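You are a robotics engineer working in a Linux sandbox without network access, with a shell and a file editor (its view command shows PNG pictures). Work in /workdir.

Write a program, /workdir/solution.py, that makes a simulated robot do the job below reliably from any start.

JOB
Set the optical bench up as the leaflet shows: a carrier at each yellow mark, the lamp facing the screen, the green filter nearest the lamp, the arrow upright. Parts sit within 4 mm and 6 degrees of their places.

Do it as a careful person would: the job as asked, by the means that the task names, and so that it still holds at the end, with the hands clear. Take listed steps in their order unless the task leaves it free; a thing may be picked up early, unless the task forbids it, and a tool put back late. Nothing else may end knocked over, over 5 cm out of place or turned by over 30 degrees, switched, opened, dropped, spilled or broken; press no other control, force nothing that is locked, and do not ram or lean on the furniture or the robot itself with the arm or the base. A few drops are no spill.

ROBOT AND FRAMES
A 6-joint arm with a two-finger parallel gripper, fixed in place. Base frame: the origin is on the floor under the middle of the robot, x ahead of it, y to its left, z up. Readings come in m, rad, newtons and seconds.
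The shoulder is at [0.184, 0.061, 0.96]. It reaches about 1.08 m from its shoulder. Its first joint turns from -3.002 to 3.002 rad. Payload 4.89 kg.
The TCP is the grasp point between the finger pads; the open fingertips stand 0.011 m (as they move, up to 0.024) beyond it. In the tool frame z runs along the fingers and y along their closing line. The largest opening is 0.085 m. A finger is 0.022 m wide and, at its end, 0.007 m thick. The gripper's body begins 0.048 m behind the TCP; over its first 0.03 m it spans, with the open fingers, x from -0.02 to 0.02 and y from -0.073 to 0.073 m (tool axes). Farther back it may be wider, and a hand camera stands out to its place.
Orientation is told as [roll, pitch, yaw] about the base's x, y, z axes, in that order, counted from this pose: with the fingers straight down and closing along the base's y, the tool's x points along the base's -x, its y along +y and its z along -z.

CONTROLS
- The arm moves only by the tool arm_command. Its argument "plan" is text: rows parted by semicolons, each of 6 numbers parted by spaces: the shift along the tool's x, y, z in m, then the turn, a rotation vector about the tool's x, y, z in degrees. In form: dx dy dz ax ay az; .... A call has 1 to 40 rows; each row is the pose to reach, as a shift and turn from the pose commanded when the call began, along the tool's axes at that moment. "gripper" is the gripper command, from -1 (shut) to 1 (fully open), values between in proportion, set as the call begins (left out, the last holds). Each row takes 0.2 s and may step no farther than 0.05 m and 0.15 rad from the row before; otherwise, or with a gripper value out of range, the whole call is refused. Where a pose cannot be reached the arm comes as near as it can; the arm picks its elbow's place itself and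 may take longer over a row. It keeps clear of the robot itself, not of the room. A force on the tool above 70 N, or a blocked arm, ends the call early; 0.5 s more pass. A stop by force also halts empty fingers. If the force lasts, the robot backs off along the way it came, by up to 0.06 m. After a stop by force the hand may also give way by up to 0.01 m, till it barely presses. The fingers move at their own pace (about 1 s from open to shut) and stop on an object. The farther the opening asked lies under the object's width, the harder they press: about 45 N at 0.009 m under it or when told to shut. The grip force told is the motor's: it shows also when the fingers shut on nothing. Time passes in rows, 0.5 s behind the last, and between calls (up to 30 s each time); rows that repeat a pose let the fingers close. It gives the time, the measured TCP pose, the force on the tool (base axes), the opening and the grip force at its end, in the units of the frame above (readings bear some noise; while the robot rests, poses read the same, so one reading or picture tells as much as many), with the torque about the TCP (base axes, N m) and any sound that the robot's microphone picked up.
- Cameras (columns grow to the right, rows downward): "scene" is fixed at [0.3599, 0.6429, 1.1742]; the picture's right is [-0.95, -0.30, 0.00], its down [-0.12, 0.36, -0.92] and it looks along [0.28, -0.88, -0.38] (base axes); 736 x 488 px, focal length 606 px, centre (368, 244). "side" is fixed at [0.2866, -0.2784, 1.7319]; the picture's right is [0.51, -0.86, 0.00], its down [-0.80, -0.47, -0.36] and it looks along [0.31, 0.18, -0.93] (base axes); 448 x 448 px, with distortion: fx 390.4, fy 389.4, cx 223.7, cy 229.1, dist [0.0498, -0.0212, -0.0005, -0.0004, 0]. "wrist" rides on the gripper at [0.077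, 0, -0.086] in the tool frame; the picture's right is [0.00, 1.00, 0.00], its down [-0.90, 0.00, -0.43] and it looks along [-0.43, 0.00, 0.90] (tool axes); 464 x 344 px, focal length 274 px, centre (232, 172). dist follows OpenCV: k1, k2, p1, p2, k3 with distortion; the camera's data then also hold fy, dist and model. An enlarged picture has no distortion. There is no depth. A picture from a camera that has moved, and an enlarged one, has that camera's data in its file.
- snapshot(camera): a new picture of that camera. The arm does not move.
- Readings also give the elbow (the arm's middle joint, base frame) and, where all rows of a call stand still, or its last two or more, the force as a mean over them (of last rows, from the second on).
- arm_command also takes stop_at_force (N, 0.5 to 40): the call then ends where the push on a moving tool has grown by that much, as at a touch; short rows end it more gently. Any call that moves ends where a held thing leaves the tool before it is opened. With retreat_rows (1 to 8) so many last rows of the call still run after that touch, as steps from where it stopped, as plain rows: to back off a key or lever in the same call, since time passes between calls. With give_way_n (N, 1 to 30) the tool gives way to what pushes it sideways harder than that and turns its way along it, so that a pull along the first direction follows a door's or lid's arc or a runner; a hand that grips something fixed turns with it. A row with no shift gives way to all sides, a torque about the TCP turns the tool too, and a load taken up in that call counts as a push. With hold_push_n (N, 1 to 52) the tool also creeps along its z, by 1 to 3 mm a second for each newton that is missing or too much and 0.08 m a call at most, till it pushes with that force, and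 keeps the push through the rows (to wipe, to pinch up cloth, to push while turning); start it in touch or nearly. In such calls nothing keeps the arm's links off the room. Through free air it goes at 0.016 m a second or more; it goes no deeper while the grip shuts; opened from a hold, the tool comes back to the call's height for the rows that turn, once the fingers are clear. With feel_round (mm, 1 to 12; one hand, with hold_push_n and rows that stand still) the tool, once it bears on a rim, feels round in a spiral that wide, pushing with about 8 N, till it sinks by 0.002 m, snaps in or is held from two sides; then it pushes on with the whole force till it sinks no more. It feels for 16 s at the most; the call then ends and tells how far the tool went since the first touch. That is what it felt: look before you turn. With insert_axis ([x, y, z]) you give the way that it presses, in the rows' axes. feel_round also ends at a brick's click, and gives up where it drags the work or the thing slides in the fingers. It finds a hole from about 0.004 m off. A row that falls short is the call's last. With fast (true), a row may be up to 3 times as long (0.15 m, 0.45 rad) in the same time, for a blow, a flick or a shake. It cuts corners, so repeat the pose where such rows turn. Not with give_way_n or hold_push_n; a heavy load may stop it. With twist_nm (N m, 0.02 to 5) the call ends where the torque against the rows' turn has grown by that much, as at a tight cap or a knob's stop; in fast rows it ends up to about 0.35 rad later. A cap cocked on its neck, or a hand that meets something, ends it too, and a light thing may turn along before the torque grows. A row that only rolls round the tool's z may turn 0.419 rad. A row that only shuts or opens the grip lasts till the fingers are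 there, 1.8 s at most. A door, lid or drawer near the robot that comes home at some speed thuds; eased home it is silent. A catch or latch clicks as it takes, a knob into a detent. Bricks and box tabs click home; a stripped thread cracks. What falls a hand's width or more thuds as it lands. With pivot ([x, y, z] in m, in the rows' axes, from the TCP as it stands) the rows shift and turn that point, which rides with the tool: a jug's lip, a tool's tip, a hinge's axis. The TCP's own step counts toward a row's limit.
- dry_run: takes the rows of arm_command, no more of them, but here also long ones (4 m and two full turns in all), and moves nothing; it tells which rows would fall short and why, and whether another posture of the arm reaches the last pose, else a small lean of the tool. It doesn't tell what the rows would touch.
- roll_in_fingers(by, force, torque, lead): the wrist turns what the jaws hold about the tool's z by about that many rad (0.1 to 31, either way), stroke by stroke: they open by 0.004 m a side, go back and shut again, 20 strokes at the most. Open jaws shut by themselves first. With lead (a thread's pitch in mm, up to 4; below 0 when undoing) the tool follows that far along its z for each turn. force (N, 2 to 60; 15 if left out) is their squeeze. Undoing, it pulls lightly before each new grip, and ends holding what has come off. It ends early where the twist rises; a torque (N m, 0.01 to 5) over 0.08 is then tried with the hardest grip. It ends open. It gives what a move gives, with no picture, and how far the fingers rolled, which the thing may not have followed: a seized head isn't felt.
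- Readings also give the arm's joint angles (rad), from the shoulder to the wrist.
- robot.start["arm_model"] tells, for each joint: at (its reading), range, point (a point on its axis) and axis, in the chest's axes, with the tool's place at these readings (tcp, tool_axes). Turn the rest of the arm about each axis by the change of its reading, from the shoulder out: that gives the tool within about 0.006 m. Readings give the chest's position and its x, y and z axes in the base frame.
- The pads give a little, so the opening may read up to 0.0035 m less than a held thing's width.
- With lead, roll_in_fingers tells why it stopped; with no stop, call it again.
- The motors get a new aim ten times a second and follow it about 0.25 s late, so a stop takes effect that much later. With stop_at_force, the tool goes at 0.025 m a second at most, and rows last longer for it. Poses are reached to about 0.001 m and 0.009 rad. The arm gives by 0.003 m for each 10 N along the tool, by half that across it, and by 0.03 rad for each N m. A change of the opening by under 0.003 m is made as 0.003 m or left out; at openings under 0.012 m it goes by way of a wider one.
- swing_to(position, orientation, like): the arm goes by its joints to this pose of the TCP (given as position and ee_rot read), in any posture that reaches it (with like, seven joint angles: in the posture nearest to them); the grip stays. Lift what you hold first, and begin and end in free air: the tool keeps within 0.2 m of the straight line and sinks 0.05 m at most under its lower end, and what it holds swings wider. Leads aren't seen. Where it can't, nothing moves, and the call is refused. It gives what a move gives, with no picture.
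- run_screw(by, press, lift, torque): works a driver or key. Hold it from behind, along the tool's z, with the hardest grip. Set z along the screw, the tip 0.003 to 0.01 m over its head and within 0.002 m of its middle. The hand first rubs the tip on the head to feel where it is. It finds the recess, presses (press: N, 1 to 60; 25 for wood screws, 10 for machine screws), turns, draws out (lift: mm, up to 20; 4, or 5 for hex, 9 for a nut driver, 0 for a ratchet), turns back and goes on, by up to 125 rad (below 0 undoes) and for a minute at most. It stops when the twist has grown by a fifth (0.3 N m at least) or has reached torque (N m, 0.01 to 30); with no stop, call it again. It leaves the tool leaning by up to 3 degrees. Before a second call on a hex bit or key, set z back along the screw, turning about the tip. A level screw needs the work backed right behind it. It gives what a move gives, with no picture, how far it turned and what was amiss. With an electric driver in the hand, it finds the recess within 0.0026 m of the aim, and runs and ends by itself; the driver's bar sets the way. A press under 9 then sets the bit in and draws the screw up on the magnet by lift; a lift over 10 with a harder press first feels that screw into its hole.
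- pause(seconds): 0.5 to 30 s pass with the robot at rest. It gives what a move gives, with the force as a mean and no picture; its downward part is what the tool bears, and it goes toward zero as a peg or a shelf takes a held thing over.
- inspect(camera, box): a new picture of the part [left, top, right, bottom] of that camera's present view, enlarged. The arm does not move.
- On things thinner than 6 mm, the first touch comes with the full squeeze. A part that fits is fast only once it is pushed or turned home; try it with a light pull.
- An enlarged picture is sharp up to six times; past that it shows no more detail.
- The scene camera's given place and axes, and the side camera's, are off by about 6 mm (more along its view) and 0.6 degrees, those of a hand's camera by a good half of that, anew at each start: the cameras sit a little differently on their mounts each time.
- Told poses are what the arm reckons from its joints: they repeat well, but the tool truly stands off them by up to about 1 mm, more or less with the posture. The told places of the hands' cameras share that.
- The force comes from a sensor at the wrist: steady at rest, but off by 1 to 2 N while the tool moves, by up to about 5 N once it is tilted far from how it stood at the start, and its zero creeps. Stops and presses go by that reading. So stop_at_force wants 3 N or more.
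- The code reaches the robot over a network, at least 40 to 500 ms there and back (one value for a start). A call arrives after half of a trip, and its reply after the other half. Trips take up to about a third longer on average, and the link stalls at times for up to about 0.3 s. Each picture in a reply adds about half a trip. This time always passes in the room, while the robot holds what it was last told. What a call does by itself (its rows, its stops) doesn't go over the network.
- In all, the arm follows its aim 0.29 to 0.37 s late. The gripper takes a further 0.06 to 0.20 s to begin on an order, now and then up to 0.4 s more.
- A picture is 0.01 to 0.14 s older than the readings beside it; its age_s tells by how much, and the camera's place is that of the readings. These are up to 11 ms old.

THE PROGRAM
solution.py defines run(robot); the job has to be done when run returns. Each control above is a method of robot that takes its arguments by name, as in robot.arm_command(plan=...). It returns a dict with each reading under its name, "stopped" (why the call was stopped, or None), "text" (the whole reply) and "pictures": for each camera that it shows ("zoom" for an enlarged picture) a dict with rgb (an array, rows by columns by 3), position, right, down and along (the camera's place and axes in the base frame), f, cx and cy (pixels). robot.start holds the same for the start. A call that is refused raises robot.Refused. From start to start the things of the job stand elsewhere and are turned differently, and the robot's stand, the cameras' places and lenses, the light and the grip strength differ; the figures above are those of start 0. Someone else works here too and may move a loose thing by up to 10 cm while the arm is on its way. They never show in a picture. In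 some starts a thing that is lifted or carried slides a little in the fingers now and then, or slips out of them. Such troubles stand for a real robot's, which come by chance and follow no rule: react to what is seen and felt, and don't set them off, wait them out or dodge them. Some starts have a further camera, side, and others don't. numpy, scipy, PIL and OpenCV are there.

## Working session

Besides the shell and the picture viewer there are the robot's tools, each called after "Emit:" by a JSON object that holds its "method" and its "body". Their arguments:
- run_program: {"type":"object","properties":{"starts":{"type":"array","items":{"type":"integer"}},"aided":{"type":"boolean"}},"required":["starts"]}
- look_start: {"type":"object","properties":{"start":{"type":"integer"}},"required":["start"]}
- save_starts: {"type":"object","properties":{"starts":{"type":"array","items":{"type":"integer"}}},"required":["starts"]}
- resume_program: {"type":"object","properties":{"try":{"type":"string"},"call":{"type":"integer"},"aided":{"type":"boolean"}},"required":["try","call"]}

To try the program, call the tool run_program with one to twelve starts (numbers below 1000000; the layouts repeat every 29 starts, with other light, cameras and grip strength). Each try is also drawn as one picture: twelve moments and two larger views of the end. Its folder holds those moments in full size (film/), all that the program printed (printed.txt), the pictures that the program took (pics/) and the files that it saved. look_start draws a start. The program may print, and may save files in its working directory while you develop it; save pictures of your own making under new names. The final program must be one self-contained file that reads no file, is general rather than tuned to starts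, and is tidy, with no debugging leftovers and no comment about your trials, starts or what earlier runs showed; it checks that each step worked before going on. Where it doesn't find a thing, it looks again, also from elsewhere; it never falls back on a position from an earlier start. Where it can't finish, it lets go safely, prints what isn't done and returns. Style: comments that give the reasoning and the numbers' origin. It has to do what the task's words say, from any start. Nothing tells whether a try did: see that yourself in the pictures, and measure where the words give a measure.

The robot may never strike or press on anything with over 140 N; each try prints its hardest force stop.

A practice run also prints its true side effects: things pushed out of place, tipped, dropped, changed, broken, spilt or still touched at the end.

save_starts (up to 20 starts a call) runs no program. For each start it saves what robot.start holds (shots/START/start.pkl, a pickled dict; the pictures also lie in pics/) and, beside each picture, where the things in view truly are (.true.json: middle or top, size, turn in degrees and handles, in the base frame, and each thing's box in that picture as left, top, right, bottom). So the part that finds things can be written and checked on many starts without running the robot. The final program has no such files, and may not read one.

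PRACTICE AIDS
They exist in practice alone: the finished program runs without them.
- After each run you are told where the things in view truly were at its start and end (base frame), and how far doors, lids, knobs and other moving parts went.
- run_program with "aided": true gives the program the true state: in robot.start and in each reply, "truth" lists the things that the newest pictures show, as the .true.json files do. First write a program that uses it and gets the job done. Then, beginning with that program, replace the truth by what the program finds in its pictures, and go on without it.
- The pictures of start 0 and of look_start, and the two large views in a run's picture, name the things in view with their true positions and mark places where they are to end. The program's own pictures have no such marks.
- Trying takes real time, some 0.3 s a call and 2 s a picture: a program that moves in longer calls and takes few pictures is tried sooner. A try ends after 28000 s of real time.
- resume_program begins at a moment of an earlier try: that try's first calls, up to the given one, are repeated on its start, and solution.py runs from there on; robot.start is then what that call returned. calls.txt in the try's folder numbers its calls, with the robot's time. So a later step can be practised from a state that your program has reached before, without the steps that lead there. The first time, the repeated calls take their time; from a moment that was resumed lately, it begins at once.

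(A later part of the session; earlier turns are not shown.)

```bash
                print(f"{part.name}: {trouble}")
                if self.part:
                    raise
        return False

    def run(self):
        self.get_bearings()
        for name, base in STEPS:
            if not self.fit(self.scene[name], self.scene[base]):
                print(f"Not done: the {name} is not at its place.")


def run(robot):
    Job(robot).run()
E
python3 - <<'E'
s=open('/workdir/src/h_scene.py').read()
s=s.replace('''    def overlaps(self''','''    def confirms(self, thing, views):
        """Whether the views still show a thing's edges at its pose."""
        play = (1, 1, 1, 1, 1, 1) if thing.pinches else LEVEL
        return refine(thing.shape, thing.pose, views, self.solids(thing), play, blurs=(1.5, 1))[1] > 0.3

    def overlaps(self''')
open('/workdir/src/h_scene.py','w').write(s)
E
cat > src/z_debug.py <<'E'


# DEBUG LAYER
import pickle, time, traceback, os
np.set_printoptions(precision=2, suppress=True, linewidth=200)
_log = []; _J = [None]; _n = [0]; _t = [0]; _c0 = time.process_time()
def _p(*a): print('%6.1f|%4.0f' % (_t[0], time.process_time() - _c0), *a)
def _fmt(T): return '%s %s' % ((T[:3, 3] * 1000).round(1), np.degrees(rotvec(T[:3, :3])).round(1))
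def _wrap(cls, name, after=None, before=None):
    f = getattr(cls, name)
    def g(self, *a, **k):
        if before: before(self, *a, **k)
        r = f(self, *a, **k)
        if after: after(self, r, *a, **k)
        return r
    setattr(cls, name, g)
def _read(s, r, reply):
    _t[0] = reply['t']; s.last = reply
    if reply.get('stopped') or 'out of reach' in reply['text']:
        _p('   STOP', reply['stopped'], reply['contact_force'], [l for l in reply['text'].split('\n') if 'reach' in l or 'sound' in l or 'heard' in l])
    else:
        x = [l for l in reply['text'].split('\n') if 'sound' in l or 'heard' in l]
        if x: _p('   SOUND', x)
_wrap(Arm, 'read', _read)
def _view(s, v, pic):
    v.n = _n[0]; _n[0] += 1
    sc = _J[0].scene if _J[0] else None
    _log.append(dict(n=v.n, t=_t[0], pic={k: (x if k != 'rgb' else cv2.imencode('.png', x)[1]) for k, x in pic.items()}, opening=s.opening, mount=s.optics.mount.copy(), tint=s.optics.tint,
                     poses={n: t.pose for n, t in sc.things.items()} if sc else {}, height=sc and sc.height, marks=sc and sc.marks, top=sc and sc.top, bare=None, fits=[]))
_wrap(Arm, 'view', _view)
_refine = refine; _quiet = [0]
def refine(shape, T, views, solids, play, *a, **k):
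    U, q = _refine(shape, T, views, solids, play, *a, **k)
    if not _quiet[0] and _J[0] and views:
        name = min((t for t in _J[0].scene.things.values() if t.shape is shape), key=lambda t: 9 if t.pose is None else distance(t.pose, U)).name
        _log[views[-1].n]['fits'].append((name, U, q))
        _p('   fit', name, 'v%d' % views[-1].n, 'q %.2f' % q, 'd', ((apply(U, shape.middle) - apply(T, shape.middle)) * 1000).round(1), np.degrees(rotvec(U[:3, :3] @ T[:3, :3].T)).round(1))
    return U, q
def _q(n):
    def f(*a, **k): _quiet[0] += n
    return f
def _found(s, r, thing, views, around=None):
    _quiet[0] -= 1
    _p('  find', thing.name, 'v%d' % views[-1].n, '%.2f' % r[1], None if r[0] is None else (apply(r[0], thing.shape.middle).round(4).tolist(), round(float(np.degrees(np.arccos(min(1, r[0][2, 2])))))))
_wrap(Scene, 'find', _found, _q(1))
_conf = Scene.confirms
def _confirms(s, thing, views):
    _quiet[0] += 1; r = _conf(s, thing, views); _quiet[0] -= 1
    if not r: _p('  gone', thing.name)
    return r
Scene.confirms = _confirms
def _mv(s, r, thing, goals):
    if r is None: _p('  NO PLAN'); return
    c, g, r0, goal, r1 = r
    _p('  plan %.1f' % c, 'rank %.1f w %.0f' % (g.rank, g.width * 1000), 'lean %.0f %.0f' % (lean(thing.pose @ g.tool), lean(goal @ g.tool)), 'room', r0, r1, 'direct' if any(goal is T for T in goals) else 'VIA ' + _fmt(goal))
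_wrap(Planner, 'next_move', _mv)
_wrap(Job, 'fit', before=lambda s, p, b: _p('==', p.name))
_wrap(Arm, 'jaws', lambda s, r, o: _p('   jaws %.1f -> %.1f %.0fN' % (o * 1000, s.opening * 1000, s.squeeze), s.last['contact_force']))
_wrap(Arm, 'settle', lambda s, r, g, *a: _p('   settle', _fmt(inv(g) @ s.pose)))
_wrap(Job, 'sight', lambda s, r, *a: _p('   held', _fmt(s.held @ s.grip.tool)))
def _mis(s, r, part, base):
    T = min(s.goals(part, base), key=lambda T: angle(T, part.pose))
    if r < 3: _p('  mis %.2f' % r, _fmt(inv(T) @ part.pose))
_wrap(Job, 'misplacement', _mis)
_wrap(Job, 'get_bearings', lambda s, r: _p('mount', (untwist(s.arm.optics.mount) * 1000).round(1), 'marks', s.scene.marks * 1000, 'h %.4f' % s.scene.height))
def run(robot):
    j = Job(robot); _J[0] = j
    try: j.run()
    except Exception: print(traceback.format_exc()[-900:])
    _log[-1].update(end={n: t.pose for n, t in j.scene.things.items()}, bare=j.scene.bare, start={k: v for k, v in robot.start.items() if k != 'pictures'})
    pickle.dump(_log, open('log.pkl', 'wb'))
    _p('END')
E
cat > mk.sh <<'E'
#!/bin/bash
# mk.sh [final]
cd /workdir
if [ "$1" = final ]; then cat src/[a-w]_*.py > solution.py; else cat src/[a-w]_*.py src/z_debug.py > solution.py; fi
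python3 -m py_compile solution.py && wc -l solution.py
E
chmod +x mk.sh; ./mk.sh
cat > t11.py <<'E'
from lib import *
s=int(sys.argv[1])
V,o,truth,st=load(s);S=Scene();o.mount,T,S.marks,_=pickle.load(open(f'/tmp/cal{s}.pkl','rb'));S.find_table(V['survey'],T[2,3])
S.things['rail']=Thing('rail',rail_shape(S.marks/MM),'white');S['rail'].pose=T
J=Job.__new__(Job);J.scene=S;J.take_stock(V['survey']);P=Planner(Kinematics(st),S)
for n,b in STEPS:
    t=S[n];t0=time.time();G=grips(t);t1=time.time();goals=J.goals(t,S[b]);r=P.next_move(t,goals);t2=time.time()
    L=P.looks(t.middle,apply(t.pose,t.shape.skin[::20]),3,S.solids(t),np.eye(4));t3=time.time()
    if r:
        c,g,r0,goal,r1=r;path=P.route(shifted(t.pose@g.tool,.05*Z),shifted(goal@g.tool,.04*Z),g.width,(t,inv(g.tool)))
        print(n,len(G),'%.1f %.1f %.1f %.1f'%(t1-t0,t2-t1,t3-t2,time.time()-t3),'cost %.1f rank %.1f lean %.0f %.0f'%(c,g.rank,lean(t.pose@g.tool),lean(goal@g.tool)),r0,r1,any(goal is T for T in goals),[round(lean(l)) for l in L],path and len(path))
    else: print(n,'none')
    t.pose=goals[0]
E
python3 t11.py 0
```

```text
1786 solution.py
carrier 1 1012 0.5 0.1 0.1 0.0 cost 0.5 rank 0.4 lean 1 0 0.008 0.008 True [49, 32, 33] 11
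carrier 2 1012 0.3 0.1 0.0 0.0 cost 0.5 rank 0.4 lean 1 0 0.008 0.008 True [29, 43, 35] 15
carrier 3 1012 0.3 0.0 0.0 0.0 cost 0.5 rank 0.4 lean 2 0 0.008 0.008 True [29, 43, 35] 9
carrier 4 1012 0.3 0.0 0.0 0.1 cost 0.5 rank 0.4 lean 1 0 0.008 0.008 True [29, 43, 43] 19
carrier 5 1012 0.3 0.0 0.0 0.0 cost 0.5 rank 0.4 lean 1 0 0.008 0.008 True [29, 35, 57] 8
lamp 1476 1.5 3.8 0.0 0.1 cost 0.4 rank 0.0 lean 5 8 0.008 0.008 False [33, 9, 33] 26
double frame 2518 1.0 6.3 0.0 0.0 cost 0.9 rank 0.8 lean 1 0 0.008 0.008 False [29, 35, 57] 14
single frame 2876 0.8 0.0 0.0 0.1 cost 0.0 rank 0.0 lean 0 0 0.008 0.008 True [29, 25, 25] 23
lens 1052 0.6 0.2 0.0 0.1 cost 1.0 rank 0.0 lean 21 22 0.008 0.008 True [29, 25, 43] 20
wide frame 2068 0.6 0.5 0.0 0.2 cost 0.6 rank 0.4 lean 0 0 0.008 0.008 True [49, 32, 33] 29
filter 1088 0.3 0.7 0.0 0.1 cost 1.0 rank 1.0 lean 1 0 0.008 0.008 True [33, 29, 33] 27
arrow 1088 0.2 1.0 0.0 0.1 cost 1.2 rank 1.2 lean 0 0 0.008 0.008 True [29, 15, 15] 20
aperture 1088 0.2 1.0 0.0 0.1 cost 1.0 rank 1.0 lean 0 0 0.008 0.008 True [29, 15, 15] 22
screen 952 0.3 0.4 0.0 0.1 cost 0.7 rank 0.4 lean 2 0 0.008 0.008 True [29, 15, 15] 20
```

```bash
cd /workdir && wc -l src/* && cat mk.sh && cat src/a_base.py src/b_shape.py src/c_hand.py src/d_kin.py
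```

```text
   74 src/a_base.py
  171 src/b_shape.py
   49 src/c_hand.py
   67 src/d_kin.py
  214 src/e_vision.py
  191 src/f_parts.py
  157 src/g_search.py
  193 src/h_scene.py
  250 src/i_plan.py
   76 src/j_arm.py
  272 src/k_job.py
   45 src/x_explore.py
   72 src/z_debug.py
 1831 total
#!/bin/bash
# mk.sh [final]
cd /workdir
if [ "$1" = final ]; then cat src/[a-w]_*.py > solution.py; else cat src/[a-w]_*.py src/z_debug.py > solution.py; fi
python3 -m py_compile solution.py && wc -l solution.py
import functools
import itertools

import cv2
import numpy as np
from scipy import ndimage
from scipy.spatial import ConvexHull, KDTree
from scipy.spatial.transform import Rotation

MM = 0.001
X, Y, Z = np.eye(3)
# The tool's axes at ee_rot = 0: fingers straight down, closing along the base's y.
DOWN = np.diag([-1.0, 1.0, -1.0])


# ---------------------------------------------------------------- poses (4 x 4 matrices)

def pose(R=None, p=(0, 0, 0)):
    T = np.eye(4)
    if R is not None:
        T[:3, :3] = R
    T[:3, 3] = p
    return T


def inv(T):
    return pose(T[:3, :3].T, -T[:3, :3].T @ T[:3, 3])


def apply(T, points):
    return points @ T[:3, :3].T + T[:3, 3]


def shifted(T, by):
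    """T moved by a vector given in the base frame."""
    return pose(T[:3, :3], T[:3, 3] + by)


def turn(axis, degrees):
    return Rotation.from_rotvec(np.radians(degrees) * np.asarray(axis, float)).as_matrix()


def rotvec(R):
    return Rotation.from_matrix(R).as_rotvec()


def angle(A, B):
    """Degrees between the orientations of two poses."""
    return np.degrees(np.arccos(np.clip((np.sum(A[:3, :3] * B[:3, :3]) - 1) / 2, -1, 1)))


def distance(A, B):
    return np.linalg.norm(A[:3, 3] - B[:3, 3])


def unit(v):
    return v / np.maximum(np.linalg.norm(v, axis=-1, keepdims=True), 1e-12)


def twist(v):
    """The pose of a six-vector: shift, then rotation vector."""
    return pose(Rotation.from_rotvec(v[3:]).as_matrix(), v[:3])


def untwist(T):
    return np.r_[T[:3, 3], rotvec(T[:3, :3])]


def line(A, B, step, step_degrees=7.0):
    """Evenly spaced poses on the straight way from A (left out) to B."""
    n = int(max(1, np.ceil(distance(A, B) / step - 1e-6), np.ceil(angle(A, B) / step_degrees)))
    whole = untwist(inv(A) @ B)
    return [A @ twist(whole * i / n) for i in range(1, n + 1)]


# ---------------------------------------------------------------- solid shapes

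class Piece:
    """A convex solid of one colour, given by its corners in mm."""

    def __init__(self, corners, colour=None):
        self.corners = np.asarray(corners, float) * MM
        self.colour = colour
        self.middle = (self.corners.min(0) + self.corners.max(0)) / 2
        self.radius = np.linalg.norm(self.corners - self.middle, axis=1).max()
        self.hull = ConvexHull(self.corners)
        planes = self.hull.equations
        self.planes = planes[np.unique(planes.round(5) + 0.0, axis=0, return_index=True)[1]]

    def gap(self, points):
        """Distance of points outside the solid (a lower bound); below zero inside."""
        return (points @ self.planes[:, :3].T + self.planes[:, 3]).max(-1)

    def blocks(self, points, eye):
        """Which of the sight lines from the points to the eye pass through the solid."""
        start = points @ self.planes[:, :3].T + self.planes[:, 3]
        end = self.planes[:, :3] @ eye + self.planes[:, 3]
        with np.errstate(divide="ignore", invalid="ignore"):
            cross = start / (start - end)
        enter = np.where(start > 0, np.where(end > 0, np.inf, cross), 0).max(1)
        leave = np.where((start <= 0) & (end > 0), cross, 1).min(1)
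        return enter < leave

    def edges(self):
        """Each edge as its two ends and the normals of its two faces."""
        for i, triangle in enumerate(self.hull.simplices):
            for k, j in enumerate(self.hull.neighbors[i]):
                n1, n2 = self.hull.equations[i, :3], self.hull.equations[j, :3]
                if j > i and n1 @ n2 < 0.9999:
                    a, b = self.corners[np.delete(triangle, k)]
                    yield a, b, n1, n2

    def skin(self, step):
        """Points spread evenly over the faces, with their normals."""
        corners = self.corners[self.hull.simplices]
        sides = corners[:, 1:] - corners[:, :1]
        area = np.linalg.norm(np.cross(sides[:, 0], sides[:, 1]), axis=1) / 2
        k = np.arange(int(area.sum() / step**2) + 1) + 0.5
        face = np.searchsorted(np.cumsum(area), k / len(k) * area.sum())
        uv = np.outer(k, [0.7549, 0.5698]) % 1      # a low-discrepancy sequence
        uv = np.where(uv.sum(1, keepdims=True) > 1, 1 - uv, uv)
        points = corners[face, 0] + np.einsum("nk,nkd->nd", uv, sides[face])
        return points, self.hull.equations[face, :3]


def block(x, y, z, colour=None):
    """A box; each extent is (from, to), or one number for a half width."""
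    spans = [(-s, s) if np.isscalar(s) else s for s in (x, y, z)]
    return Piece(list(itertools.product(*spans)), colour)


def circle(radius, y, height, n=36):
    """Corners of a polygon round an axis along y, sized to straddle the true circle."""
    a = np.arange(n) * 2 * np.pi / n
    r = radius * 2 / (1 + np.cos(np.pi / n))
    return np.column_stack([r * np.cos(a), np.full(n, y), height + r * np.sin(a)])


def drum(profile, height, colour=None):
    """A round solid along y from its (radius, y) profile."""
    return Piece(np.vstack([circle(r, y, height) for r, y in profile]), colour)


def outline(points, normal, closed=True):
    """Lines that are drawn or cut on a face: corners in mm, and the face's normal."""
    points = np.asarray(points, float) * MM
    ends = np.roll(points, -1, 0)
    return [(a, b, normal) for a, b in zip(points, ends)][:None if closed else -1]


class Shape:
    """Convex pieces and drawn lines, sampled once for the camera and for collision tests.
    `paint` may change the pieces' colours point by point."""

    def __init__(self, pieces, lines=(), paint=None, step=1.5 * MM):
        self.pieces = pieces
        self.corners = np.vstack([p.corners for p in pieces])
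        self.planes = np.vstack([p.planes for p in pieces])
        self.splits = np.cumsum([len(p.planes) for p in pieces])[:-1]
        self.low, self.high = self.corners.min(0), self.corners.max(0)
        self.middle = (self.low + self.high) / 2
        self.radius = np.linalg.norm(self.corners - self.middle, axis=1).max()
        edges = [e for p in pieces for e in p.edges()] + [(a, b, n, n) for a, b, n in lines]
        rows = []
        for a, b, n1, n2 in edges:
            n = int(np.ceil(np.linalg.norm(b - a) / step))
            rows += [(a + (b - a) * (i + 0.5) / n, unit(b - a), n1, n2) for i in range(n)]
        points, along, n1, n2 = np.array(rows).transpose(1, 0, 2)
        bend = np.sum(n1 * n2, 1)
        drawn = bend > 0.99999
        # Where pieces join, an edge is real only if the solid round it is not flat or whole.
        side = unit(n1 + n2)
        ring = [points + 0.2 * MM * (np.cos(a) * side + np.sin(a) * np.cross(along, side))
                for a in (np.arange(16) + 0.5) * np.pi / 8]
        filled = sum(self.gap(r) < 0 for r in ring)
        alone = sum((np.sum((r - points) * n1, 1) < 0) & (np.sum((r - points) * n2, 1) < 0)
                    for r in ring)
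        keep = drawn | (filled == alone) | ((filled != 8) & (filled != 16))
        self.points, self.along, self.n1, self.n2 = points[keep], along[keep], n1[keep], n2[keep]
        # The facets of a round face show only where they form its outline.
        self.round, self.drawn = (~drawn & (bend > 0.95))[keep], drawn[keep]

        skins = [p.skin(2 * step) for p in pieces]
        points, normals = (np.vstack(s) for s in zip(*skins))
        colours = np.concatenate([[p.colour or ""] * len(s[0]) for p, s in zip(pieces, skins)])
        if paint:
            colours = paint(points / MM, colours)
        keep = self.gap(points + 0.2 * MM * normals) > 0
        self.skin, self.normals, self.colours = points[keep], normals[keep], colours[keep]
        points = np.vstack([self.corners, self.points])
        self.probes = points[np.unique(np.round(points / (2.5 * MM)), axis=0, return_index=True)[1]]

    def gap(self, points):
        heights = self.planes[:, :3] @ points.T + self.planes[:, 3:]
        return np.min([part.max(0) for part in np.split(heights, self.splits)], axis=0)

    def outward(self, k, to_eye):
        """For edge points on the outline, the way out of the shape as the eye sees it."""
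        across = np.cross(self.along[k], to_eye)
        return unit(across * np.sum(across * (self.n1[k] + self.n2[k]), 1, keepdims=True))

    def showing(self, eye):
        """Which edge points show from an eye in the shape's frame, and how sure each is to
        stand out: 1 against the background, 0.5 if drawn, 0.2 between faces of the shape."""
        own = [(self.pieces, np.eye(4))]
        to_eye = unit(eye - self.points)
        front1, front2 = np.sum(to_eye * self.n1, 1) > 0, np.sum(to_eye * self.n2, 1) > 0
        end_on = np.abs(np.sum(to_eye * self.along, 1)) > 0.97
        k = np.flatnonzero(((front1 != front2) | (front1 & ~self.round)) & ~end_on)
        # Starting 0.4 mm along the sight line keeps a face from hiding its own points.
        k = k[~hidden(self.points[k] + 0.4 * MM * to_eye[k], eye, own)]
        sure = np.where(self.drawn[k], 0.5, 0.2)
        rim = (front1 != front2)[k]
        beside = self.points[k[rim]] + 0.7 * MM * self.outward(k[rim], to_eye[k[rim]])
        sure[rim] = np.where(hidden(eye + 3 * (beside - eye), eye, own), 0.2, 1)
        return k, sure


def hidden(points, eye, solids):
    """Which points the eye cannot see for the solids, a list of (pieces, pose)."""
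    out = np.zeros(len(points), bool)
    for pieces, T in solids:
        local, origin = apply(inv(T), points), apply(inv(T), eye)
        rays = unit(local - origin)
        for piece in pieces:
            to = piece.middle - origin
            near = np.flatnonzero(to @ to - (rays @ to)**2 < piece.radius**2)
            if len(near):
                out[near] |= piece.blocks(local[near], origin)
    return out



FAR = 0.025     # gaps wider than this are not worked out


def separation(a, A, b, B):
    """The gap between two shapes at their poses: a's edges against b, b's corners against a."""
    relative, least = inv(B) @ A, FAR
    if np.linalg.norm(apply(relative, a.middle) - b.middle) < a.radius + b.radius + FAR:
        for shape, points in (b, apply(relative, a.probes)), (a, apply(inv(relative), b.corners)):
            points = points[((points > shape.low - FAR) & (points < shape.high + FAR)).all(1)]
            if len(points):
                least = min(least, shape.gap(points).min())
    return least

# ---------------------------------------------------------------- the hand

# The hand camera in the tool frame, as built; its true seat is measured at each start.
CAMERA = pose(np.column_stack([Y, unit(np.array([-0.9031, 0, -0.4294])),
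                               unit(np.array([-0.4294, 0, 0.9031]))]), (0.0768, 0, -0.086))
FULL_OPENING = 0.085


def fingertip(opening):
    """How far the fingertips stand beyond the TCP. The fingers swing on links 57.5 mm long,
    which gives the stated 11 mm when open and 24 mm when shut."""
    return np.sqrt(0.0575**2 - (0.037 - (FULL_OPENING - opening) / 2)**2) - 0.033


@functools.lru_cache(maxsize=None)
def finger_pieces(opening):
    """Pads, finger bones and links at an opening, in the tool frame."""
    y, z = opening / 2 / MM, fingertip(opening) / MM

    def slab(half_width, section, side):
        return Piece([(x, side * a, b) for x in (-half_width, half_width) for a, b in section])

    knuckle = 55.5 + 6.6 * opening / FULL_OPENING, -64 - 24 * opening / FULL_OPENING
    pieces = []
    for side in (1, -1):
        pieces += [
            slab(11, [(y, z), (y + 7, z), (y + 7, z - 38), (y, z - 38)], side),
            slab(9, [(y + 7, z - 1), (y + 11, z - 3), (y + 14, z - 38), (y + 7, z - 38)], side),
            slab(14, [(y + 1, z - 38), (y + 14, z - 36), (y + 31, z - 47), (y + 30, z - 57),
                      (y + 1, z - 50)], side),
            slab(20, [(y + 1, z - 42), (y + 11, z - 39), (y + 15, z - 48), (20, -82), (6, -76)],
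                 side),
            slab(12, [(y + 19, z - 51), (y + 31, z - 47), (knuckle[0] + 11, knuckle[1]),
                      (knuckle[0] - 6, knuckle[1] - 6)], side)]
    return pieces



@functools.lru_cache(maxsize=None)
def hand_shape(opening_mm):
    """The whole hand: fingers, palm, body, wrist, the camera on its stalk, and a cable box."""
    def column(radius, low, high):
        return Piece([(x, y, z) for x, _, y in circle(radius, 0, 0, 12) for z in (low, high)])

    body = [block(20, 40, (-78, -48)), column(42, -150, -72), column(48, -300, -135),
            block((66, 104), 17, (-120, -79)), block((35, 70), 8, (-140, -105)),
            block((-60, -35), 24, (-122, -76))]
    return Shape(finger_pieces(opening_mm * MM) + body, step=4 * MM)

# ---------------------------------------------------------------- the arm's kinematics

class Kinematics:
    """Closed-form model of the arm (three parallel joints and an offset wrist), with its
    lengths taken from arm_model. Only the posture of the start is used: elbow up."""

    def __init__(self, start):
        model = start["arm_model"]
        real = [i for i, axis in enumerate(model["axis"]) if any(axis)]
        point = np.array(model["point"])[real] + start["chest position"]
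        across = np.array(model["axis"][real[1]])
        self.real = real
        self.limits = np.array(model["range"])[real]
        self.base = point[0]
        self.offsets = (point[1:5] - point[0]) @ across
        flat = point - np.outer((point - point[0]) @ across, across)
        self.upper = np.linalg.norm(flat[2] - flat[1])
        self.fore = np.linalg.norm(flat[3] - flat[2])
        self.link = abs((point[5] - point[4]) @ model["axis"][real[4]])
        tcp = np.array(model["tcp"]) + start["chest position"]
        self.hand = (tcp - point[4]) @ model["axis"][real[5]]

    def _plane(self, q1):
        return np.array([np.cos(q1), np.sin(q1), 0]), np.array([-np.sin(q1), np.cos(q1), 0])

    def forward(self, q):
        """The tool's pose, and the elbow and the three corners of the wrist."""
        out, across = self._plane(q[0])
        pitch = q[1] + q[2] - q[3]
        elbow = self.base + self.upper * (np.sin(q[1]) * out + np.cos(q[1]) * Z)
        first = elbow + self.fore * (np.sin(q[1] + q[2]) * out + np.cos(q[1] + q[2]) * Z)
        second = first + self.offsets[3] * across
        link = np.cos(pitch) * out - np.sin(pitch) * Z
        third = second + self.link * link
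        z = (-np.cos(pitch) * Z - np.sin(pitch) * out) * np.sin(q[4]) + across * np.cos(q[4])
        x = -link * np.cos(q[5]) - np.cross(z, link) * np.sin(q[5])
        tool = pose(np.column_stack([x, np.cross(z, x), z]), third + self.hand * z)
        return tool, np.array([elbow, first, second, third])

    def inverse(self, T, spare=0.008):
        """Joint angles for a tool pose, or None. It keeps `spare` metres from full stretch,
        0.06 rad from the joints' ends and 20 degrees from the wrist's singular line."""
        x, z = T[:3, 0], T[:3, 2]
        wrist = T[:3, 3] - self.hand * z - self.base
        radius = np.hypot(wrist[0], wrist[1])
        if radius < 2 * self.offsets[3]:
            return None
        q1 = np.arctan2(wrist[1], wrist[0]) - np.arcsin(self.offsets[3] / radius)
        out, across = self._plane(q1)
        if abs(z @ across) > np.cos(np.radians(20)):
            return None
        pitch = np.arctan2(-z @ out, -z[2])
        a = wrist @ out - self.link * np.cos(pitch)
        b = wrist[2] + self.link * np.sin(pitch)
        span = np.hypot(a, b)
        if not 0.25 < span < self.upper + self.fore - spare:
            return None
        q3 = np.arccos((span**2 - self.upper**2 - self.fore**2) / (2 * self.upper * self.fore))
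        q2 = np.arctan2(a, b) - np.arctan2(self.fore * np.sin(q3),
                                           self.upper + self.fore * np.cos(q3))
        link = np.cos(pitch) * out - np.sin(pitch) * Z
        q6 = np.arctan2(-x @ np.cross(z, link), -x @ link)
        q = np.array([q1, q2, q3, q2 + q3 - pitch, np.arccos(z @ across), q6])
        inside = (q > self.limits[:, 0] + 0.06) & (q < self.limits[:, 1] - 0.06)
        return q if inside.all() else None
```

```bash
cd /workdir && cat src/e_vision.py src/f_parts.py
```

```text
# ---------------------------------------------------------------- pictures

# Ranges of log(red / green), log(blue / green) and log(green). They count from the colour of
# the table top in the same picture, which cancels the light, the cast and the exposure.
COLOURS = {"table": [(-0.035, 0.035), (-0.03, 0.03), (-0.8, 0.5)],
           "yellow": [(0.05, 0.4), (-9, -0.5), (-1.6, 1)],
           "blue": [(-9, -0.1), (0.26, 9), (-2, 0.5)],
           "red": [(0.45, 9), (-0.3, 0.4), (-2.2, 0.5)],
           "green": [(-9, -0.22), (-9, -0.2), (-2, 0.5)],
           "wood": [(0.08, 0.2), (-0.27, -0.08), (-1, 0)],
           "white": [(-0.09, 0.025), (0.04, 0.16), (-0.6, 1)],
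           "bare": [(0.015, 0.11), (-0.11, 0.01), (-0.9, -0.2)],   # steel that mirrors the wood
           "dark": [(-0.15, 0.15), (-0.15, 0.26), (-9, -0.8)]}


def tones(rgb):
    red, green, blue = np.moveaxis(np.log(rgb + 2), -1, 0)
    return np.stack([red - green, blue - green, green], -1)


class Optics:
    """What is learnt about the hand camera: its true seat, and the table's tint in it."""

    def __init__(self):
        self.mount, self.tint = np.eye(4), None

    def learn_tint(self, views):
        """The table top is the commonest tint among the bright pixels."""
        every = np.vstack([tones(v.smooth[::3, ::3]).reshape(-1, 3) for v in views])
        bright = every[every[:, 2] > np.percentile(every[:, 2], 60), :2]
        counts, us, vs = np.histogram2d(*bright.T, bins=np.arange(-0.8, 0.8, 0.01))
        i, j = np.unravel_index(cv2.GaussianBlur(counts, (0, 0), 1).argmax(), counts.shape)
        self.tint = np.median(bright[np.abs(bright - [us[i], vs[j]]).max(1) < 0.03], axis=0)


class View:
    """One picture of the hand camera, with the places of camera and hand."""

    def __init__(self, picture, opening, optics):
        self.optics = optics
        self.rgb = picture["rgb"].astype(np.float32)
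        axes = np.column_stack([picture[k] for k in ("right", "down", "along")])
        self.told = pose(Rotation.from_matrix(axes).as_matrix(), picture["position"])
        self.tool = self.told @ inv(CAMERA)
        self.f, self.centre = picture["f"], np.array([picture["cx"], picture["cy"]]) - 0.5
        self.size = np.array(self.rgb.shape[1::-1])
        self.hand = (finger_pieces(round(opening, 3)), self.tool)
        self.smooth = cv2.GaussianBlur(self.rgb, (0, 0), 0.8)
        self.slopes = [cv2.Sobel(self.smooth, -1, i, 1 - i, scale=1 / 8) for i in (1, 0)]

    @property
    def camera(self):
        return self.told @ self.optics.mount

    def masks(self):
        """For each colour, where the picture has it."""
        tone = tones(self.smooth) - np.r_[self.optics.tint, 0].astype(np.float32)
        table = np.abs(tone[..., :2]).max(2) < 0.03
        light = tone[..., 2]
        tone[..., 2] -= np.percentile(light[table] if table.mean() > 0.03 else light, 75)
        return {name: cv2.inRange(tone, *np.transpose(box).astype(float)) / np.float32(255)
                for name, box in COLOURS.items()}

    def uncovered(self, solids=()):
        """Where neither the hand nor the solids are in the picture."""
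        mask = np.ones(self.rgb.shape[:2], np.float32)
        for pieces, T in [self.hand, *solids]:
            for piece in pieces:
                pixels, depth = self.project(apply(T, piece.corners))
                if depth.min() > 0.01:
                    cv2.fillConvexPoly(mask, cv2.convexHull(pixels.round().astype(np.int32)), 0)
        mask = cv2.erode(mask, np.ones((9, 9)))
        mask[[0, -1]] = mask[:, [0, -1]] = 0
        return mask

    def project(self, points):
        """Pixels and depths of points in the base frame."""
        local = apply(inv(self.camera), points)
        depth = np.maximum(local[..., 2], 1e-3)
        return local[..., :2] / depth[..., None] * self.f + self.centre, depth

    def rays(self, pixels):
        local = (np.asarray(pixels, float) - self.centre) / self.f
        return np.concatenate([local, np.ones_like(local[..., :1])], -1) @ self.camera[:3, :3].T

    def onto(self, pixels, height):
        """Where the pixels' rays meet a level plane."""
        rays, eye = self.rays(pixels), self.camera[:3, 3]
        return eye + rays * (height - eye[2]) / np.minimum(rays[..., 2:], -1e-3)

    def sees(self, points, solids, border=3):
        pixels = self.project(points)[0]
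        seen = ((pixels > border) & (pixels < self.size - 1 - border)).all(1)
        eye = self.camera[:3, 3]
        lifted = points[seen] + 0.4 * MM * unit(eye - points[seen])
        seen[seen] = ~hidden(lifted, eye, [self.hand] + solids)
        return seen

    def edges(self, shape, T, solids):
        """The edge points of a shape that show: place in the shape, pixel, unit normal in the
        picture, depth, and how sure each is to stand out."""
        k, sure = shape.showing(apply(inv(T), self.camera[:3, 3]))
        seen = self.sees(apply(T, shape.points[k]), solids)
        k, sure = k[seen], sure[seen]
        pixels, depth = self.project(apply(T, shape.points[k]))
        ahead = self.project(apply(T, shape.points[k] + 0.1 * MM * shape.along[k]))[0]
        return shape.points[k], pixels, unit(ahead - pixels)[:, ::-1] * [1, -1], depth, sure

    def steps(self, pixels, normals, reach, most=4):
        """The strongest colour steps across each edge point, within `reach` pixels: their
        offsets along the normal, and strengths from 0 to 1."""
        offsets = np.arange(-reach - 1, reach + 2, dtype=np.float32)
        tangents = normals[:, ::-1] * [1, -1]
        grid = pixels[:, None] + offsets[:, None] * normals[:, None]
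        dx, dy = (sum(sample(s, grid + k * tangents[:, None]) for k in (-1.5, 0, 1.5)) / 3
                  for s in self.slopes)
        across, aslant = (np.linalg.norm(dx * v[:, None, :1] + dy * v[:, None, 1:], axis=2)
                          for v in (normals, tangents))
        # Contrast counts against the local brightness, so black on grey is an edge too.
        contrast = np.maximum(across - 1.5 * aslant, 0) / (sample(self.smooth, grid).mean(2) + 40)
        before, here, after = across[:, :-2], across[:, 1:-1], across[:, 2:]
        contrast = np.where((here > before) & (here >= after), contrast[:, 1:-1], 0)
        exact = offsets[1:-1] + 0.5 * (before - after) / np.minimum(before - 2 * here + after, -1e-6)
        best = np.argsort(-contrast, axis=1)[:, :most]
        contrast = np.take_along_axis(contrast, best, 1)
        # The cameras' grain gives contrasts of about 0.01.
        return np.take_along_axis(exact, best, 1), contrast**2 / (contrast**2 + 0.03**2)


def sample(image, pixels):
    """Bilinear lookup; `pixels` is rows by columns by 2."""
    return cv2.remap(image, pixels.astype(np.float32), None, cv2.INTER_LINEAR,
                     borderMode=cv2.BORDER_REPLICATE)


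# ---------------------------------------------------------------- fitting shapes to pictures

class Matches:
    """The edges of one shape in one view, each with the colour steps found near it."""

    def __init__(self, view, shape, T, solids, reach):
        self.view = view
        self.points, pixels, self.normals, depth, self.sure = view.edges(shape, T, solids)
        self.scale = depth / view.f                     # metres a pixel
        self.places = self.strength = np.zeros((0, 1))
        if len(pixels):
            offsets, self.strength = view.steps(pixels, self.normals,
                                                int(reach / np.median(self.scale)) + 2)
            self.places = np.sum(pixels * self.normals, 1)[:, None] + offsets

    def misses(self, T, blur):
        """For each edge point the miss (m) to its likeliest step, and that step's weight."""
        pixels = self.view.project(apply(T, self.points))[0]
        miss = (self.places - np.sum(pixels * self.normals, 1)[:, None]) * self.scale[:, None]
        blur = np.maximum(blur, 0.7 * self.scale)[:, None]
        weight = self.strength * np.exp(-0.5 * (miss / blur)**2)
        best = np.arange(len(miss)), weight.argmax(1)
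        return miss[best], weight[best]

    def gradient(self, T, frame):
        """How each edge point moves across its edge for a small twist about `frame`."""
        points = apply(T, self.points)
        local = apply(inv(self.view.camera), points)
        slope = np.c_[self.normals, -np.sum(self.normals * local[:, :2], 1) / local[:, 2]]
        slope = slope @ self.view.camera[:3, :3].T @ frame[:3, :3]
        return np.c_[slope, np.cross(apply(inv(frame), points), slope)]


def refine(shape, T, views, solids, play, frame=None, blurs=(2, 1.2, 0.7, 0.4, 0.3), prior=None):
    """Fit a shape's pose to the colour steps in the views. `play` is how far it may be from
    the prior pose, as standard deviations (3 x mm, 3 x degrees) in `frame`: level axes through
    its middle unless given. Returns the pose and the share of its edges that were found."""
    prior = T if prior is None else prior
    frame = pose(p=apply(prior, shape.middle)) if frame is None else frame
    stiffness = np.diag(1 / (np.asarray(play) * np.repeat([MM, np.pi / 180], 3))**2)
    for blur in np.array(blurs) * MM:
        matches = [Matches(view, shape, T, solids, 2.5 * blur) for view in views]
        for _ in range(3):
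            H = stiffness.copy()
            g = -stiffness @ untwist(inv(frame) @ T @ inv(prior) @ frame)
            for m in matches:
                miss, weight = m.misses(T, blur)
                J = m.gradient(T, frame)
                # Neighbouring points share their errors: about five count as one.
                weight = weight / (5 * np.maximum(blur, m.scale)**2)
                H += (J.T * weight) @ J
                g += (J.T * weight) @ miss
            T = frame @ twist(np.linalg.solve(H, g)) @ inv(frame) @ T
    found = np.concatenate([m.misses(T, 0.5 * MM)[1] for m in matches])
    counts = np.concatenate([m.sure for m in matches])
    return T, float(found @ counts / (counts.sum() + 5))



def calibrate(optics, shape, T, views):
    """Fit the camera's seat on the hand together with the pose of a shape that stood still
    in views from many sides. Returns the pose."""
    # The seat is told to about 4 mm and 0.4 degrees; the shape is left free.
    stiffness = np.diag(1 / np.repeat([0.05, 0.2, 5 * MM, 0.007], 3)**2)
    for blur in np.array([7, 6, 5, 4, 3, 2.5, 2, 1.4, 1, 0.7, 0.5, 0.35, 0.3]) * MM:
        matches = [Matches(view, shape, T, [], 2.5 * blur) for view in views]
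        for _ in range(3):
            H, g = stiffness.copy(), -stiffness @ np.r_[np.zeros(6), untwist(optics.mount)]
            for m in matches:
                miss, weight = m.misses(T, blur)
                J = np.c_[m.gradient(T, T), -m.gradient(T, m.view.camera)]
                weight = weight / (5 * np.maximum(blur, m.scale)**2)
                H += (J.T * weight) @ J
                g += (J.T * weight) @ miss
            step = np.linalg.solve(H, g)
            T, optics.mount = T @ twist(step[:6]), optics.mount @ twist(step[6:])
    return T


# ---------------------------------------------------------------- the things of the job
# All sizes are in mm, measured on enlarged pictures. They are the sizes that a camera sees,
# which rounded edges make about 0.15 mm smaller a side than the solids.

def square(half, z, x=0):
    return [(x - half, -half, z), (x + half, -half, z), (x + half, half, z), (x - half, half, z)]


def post(top):
    """The square steel post of a mounted part. Its tapered tip is the part's origin."""
    return Piece(square(3, 0) + square(5, 3) + square(5, top))


@functools.lru_cache(maxsize=None)
def carrier_shape():
    pieces = [block(17.85, (s * 12.55, s * 19.85), (0, 12), "dark") for s in (1, -1)]
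    pieces += [block(17.85, 19.85, (12, 19.9), "dark"), block(10.8, 10.8, (19.9, 43.75), "dark")]
    lines = outline(square(5.6, 43.75), Z)
    for s, x in itertools.product((1, -1), (0.83, -0.83)):      # the white index line
        lines += outline([(x, s * 10.8, 19.9), (x, s * 19.85, 19.9)], Z, False)
        lines += outline([(x, s * 19.85, 3), (x, s * 19.85, 19.9)], s * Y, False)
    return Shape(pieces, lines)


def frame_shape(half_width, half_depth, grooves, colour):
    """A bar on a post, and two uprights with grooves 4 mm wide."""
    pieces = [post(34.1), block(half_width, half_depth, (34.1, 39.85), colour)]
    walls = [-half_depth] + [y + side for y in grooves for side in (-2, 2)] + [half_depth]
    for s in (1, -1):
        lip, back = s * (half_width - 8.2), s * (half_width - 3.8)
        pieces.append(block((back, s * half_width), half_depth, (39.85, 77.9), colour))
        pieces += [block((lip, back), wall, (39.85, 77.9), colour)
                   for wall in zip(walls[::2], walls[1::2])]
    return Shape(pieces)


def lens_shape():
    ring = drum([(26.9, -6), (27.9, -5), (27.9, 5), (26.9, 6)], 65, "yellow")
    lines = outline(circle(20.9, 6, 65), Y) + outline(circle(20.9, -6, 65), -Y)
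    return Shape([post(38), ring], lines, paint=lambda p, colour:
                 np.where(np.hypot(p[:, 0], p[:, 2] - 65) < 21, "", colour))


def lamp_shape():
    """The lamp shines along its +y."""
    pieces = [post(45), drum([(18, -30), (21.1, -24), (21.1, 22)], 65, "red"),
              drum([(22.3, 22), (22.3, 31.5), (21.7, 32)], 65, "dark")]
    return Shape(pieces, outline(circle(18, 32, 65), Y), paint=lambda p, colour:
                 np.where((p[:, 1] > 31.9) & (np.hypot(p[:, 0], p[:, 2] - 65) < 18), "", colour))


def slide_shape(half_width, height, colour, figure=(), paint=None):
    """A plate 3 mm thick, with a figure (x, z) on both faces."""
    lines = [edge for s in (1, -1) if len(figure)
             for edge in outline([(x, s * 1.45, z) for x, z in figure], s * Y)]
    return Shape([block(half_width, 1.45, (0, height), colour)], lines, paint)


def arrow_shape():
    figure = [(0, 43.5), (13, 27), (4.2, 27), (4.2, 8), (-4.2, 8), (-4.2, 27), (-13, 27)]
    return slide_shape(24.9, 56, "dark", figure, lambda p, colour:
                       np.where((np.abs(p[:, 0]) < 11) & (np.abs(p[:, 2] - 25) < 17), "", colour))


def rail_shape(marks):
    """The rail's origin is on the table under the ridge; its scale runs along +x."""
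    ridge = [(x, s * y, z) for x in (-250, 250) for s in (1, -1)
             for y, z in ((12, 18), (12, 31.4), (9.6, 34))]
    pieces = [block(254.6, (-45.5, 29.4), (10, 18), "white"), Piece(ridge, "white")]
    pieces += [block((s * 220.4, s * 249.5), (-53.4, 45.3), (3, 10), "dark") for s in (1, -1)]
    lines = [edge for mark in marks for s in (1, -1)
             for edge in outline([(mark + s * 18, y, 18) for y in (-44.5, -13)], Z, False)]

    def paint(p, colour):
        marked = (np.abs(p[:, :1] - marks).min(1) < 18) & (p[:, 1] < -13) & (p[:, 2] > 17.9)
        return np.where(marked, "yellow", colour)

    return Shape(pieces, lines, paint, 3 * MM)


def wood_shape(half_length, half_width, height, holes=()):
    lines = [edge for x in holes for edge in outline(square(5.75, height, x), Z)]
    return Shape([block(half_length, half_width, (0, height), "wood")], lines, step=3 * MM)


def leaflet_shape():
    """An A3 board that leans back by 28 degrees, towards its +y; its origin is its foot."""
    return Shape([Piece(block(210, (0, 3), (0, 297)).corners / MM @ turn(X, -28).T, "white")],
                 step=6 * MM)


def resting(shape):
    """Orientations in which a shape lies firmly on a table: the faces of its hull that have
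    its centre of volume at least 3.5 mm inside them."""
    hull = Piece(shape.corners / MM)
    centre = np.average([p.middle for p in shape.pieces], 0, [p.hull.volume for p in shape.pieces])
    found = []
    for plane in hull.planes:
        R = Rotation.align_vectors([-Z], [plane[:3]])[0].as_matrix()
        foot = centre - (plane[:3] @ centre + plane[3]) * plane[:3]
        firm = hull.gap(foot + 3.5 * MM * np.array([X, -X, Y, -Y]) @ R).max() < 0.1 * MM
        if firm and all(R[2] @ other[2] < 0.95 for other in found):
            found.append(R)
    return found


# How far a fit may stray from its first guess: 3 x mm, then 3 x degrees.
FREE, SEATED, LEVEL = (4, 4, 4, 6, 6, 6), (2, 2, 0.7, 2, 2, 3), (3, 3, 0.3, 0.05, 0.05, 2)


class Thing:
    """A thing on the table. `colour` is what it is searched by. A pinch (axis, point, width)
    is a way to hold it: the jaws close along the axis on that width round that point; things
    without pinches stay where they are. `foot` names what it stands on, and `seats` lists for
    each kind of foot where this thing takes one. `lookalikes` are turns of it that change
    little in a picture."""

    def __init__(self, name, shape, colour, pinches=(), foot=None, seats=None, lookalikes=(),
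                 two_faced=True):
        self.name, self.shape, self.colour = name, shape, colour
        self.pinches = [(axis, np.array(point) * MM, width * MM) for axis, point, width in pinches]
        self.foot, self.seats, self.lookalikes = foot, seats or {}, lookalikes
        self.twins = [np.eye(4), pose(turn(Z, 180))][:1 + two_faced]
        self.rests = np.array(resting(shape) if pinches else [np.eye(3)])
        self.play = FREE if pinches else LEVEL
        self.pose = None

    @property
    def middle(self):
        return apply(self.pose, self.shape.middle)

    @property
    def solid(self):
        return self.shape.pieces, self.pose


def carrier(number):
    pinches = [(Y, (0, 0, 34), 22), (X, (0, 0, 34), 22), (X, (0, 0, 16), 36), (Y, (0, 0, 12), 40)]
    return Thing(f"carrier {number}", carrier_shape(), "dark", pinches, "channel",
                 {"post": [(0, 0, 22)]}, [pose(turn(Z, 90))])


def frame(name, half_width, half_depth, grooves, colour):
    width, depth, upright = 2 * half_width + 0.3, 2 * half_depth + 0.3, half_width - 4
    pinches = [(X, (0, 0, 58), width), (X, (0, 0, 68), width), (Y, (0, 0, 37), depth)]
    pinches += [(axis, (s * upright, 0, 62), w) for s in (1, -1) for axis, w in [(X, 8.5), (Y, depth)]]
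    pinches += [(Z, (s * upright, 0, 56), 44) for s in (1, -1)]
    return Thing(name, frame_shape(half_width, half_depth, grooves, colour), colour,
                 [p for p in pinches if p[2] < 82], "post", {"plate": [(0, y, 40) for y in grooves]})


def slide(name, shape, colour):
    width, _, height = np.ptp(shape.corners, axis=0) / MM
    pinches = [(X, (0, 0, height - 7), width), (Y, (0, 0, height - 8), 3), (Z, (0, 0, height / 2), height)]
    return Thing(name, shape, colour, pinches, "plate")


def holder(name, half_length, holes):
    return Thing(name, wood_shape(half_length, 27.8, 23.8, holes), "wood",
                 seats={"post": [(x, 0, 5) for x in holes]})


def kit():
    """Everything that stands on the table besides the rail, in the order in which it is
    searched: where a small thing could pass for part of a large one, the large one is first."""
    round_ways = [turn(Y, a) @ X for a in (0, 30, -30, 60, -60)]
    axis = pose(p=(0, 0, 0.065))
    rolls = [axis @ pose(turn(Y, a)) @ inv(axis) for a in range(8, 360, 8)]
    things = [
        Thing("leaflet", leaflet_shape(), "white", two_faced=False),
        # The rack looks the same from both ends, but its slots do not: both ways are listed.
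        Thing("rack", wood_shape(170, 26, 17), "wood",
              seats={"plate": [(x, 0, 3) for x in (-135, -55, -40, 40, 55, 135)]}),
        holder("long holder", 124.8, (-90.4, 0, 90.4)),
        holder("short holder", 89.8, (-56, 56)),
        slide("arrow", arrow_shape(), "dark"),
        slide("screen", slide_shape(40, 60, "white"), "white"),
        slide("filter", slide_shape(24.9, 56, "green"), "green"),
        slide("aperture", slide_shape(24.95, 56, "bare", circle(6, 0, 25, 16)[:, ::2]), "bare"),
        frame("single frame", 29.35, 5.9, [0], "blue"),
        Thing("lens", lens_shape(), "yellow", [(way, (0, 0, 65), 56) for way in round_ways], "post",
              lookalikes=rolls),
        frame("double frame", 29.4, 13.85, [-9.2, 9.2], "yellow"),
        Thing("lamp", lamp_shape(), "red",
              [(Y, (0, 1, 65), 62), (Y, (0, 0, 28), 10), (X, (0, 0, 28), 10)]
              + [(way, (0, 0, 65), 42.4) for way in round_ways]
              + [(Z, (0, -17, 65), 42.4)], "post", lookalikes=rolls, two_faced=False),
        frame("wide frame", 44.3, 5.9, [0], "dark")] + [carrier(n + 1) for n in range(5)]
    return {thing.name: thing for thing in things}
```

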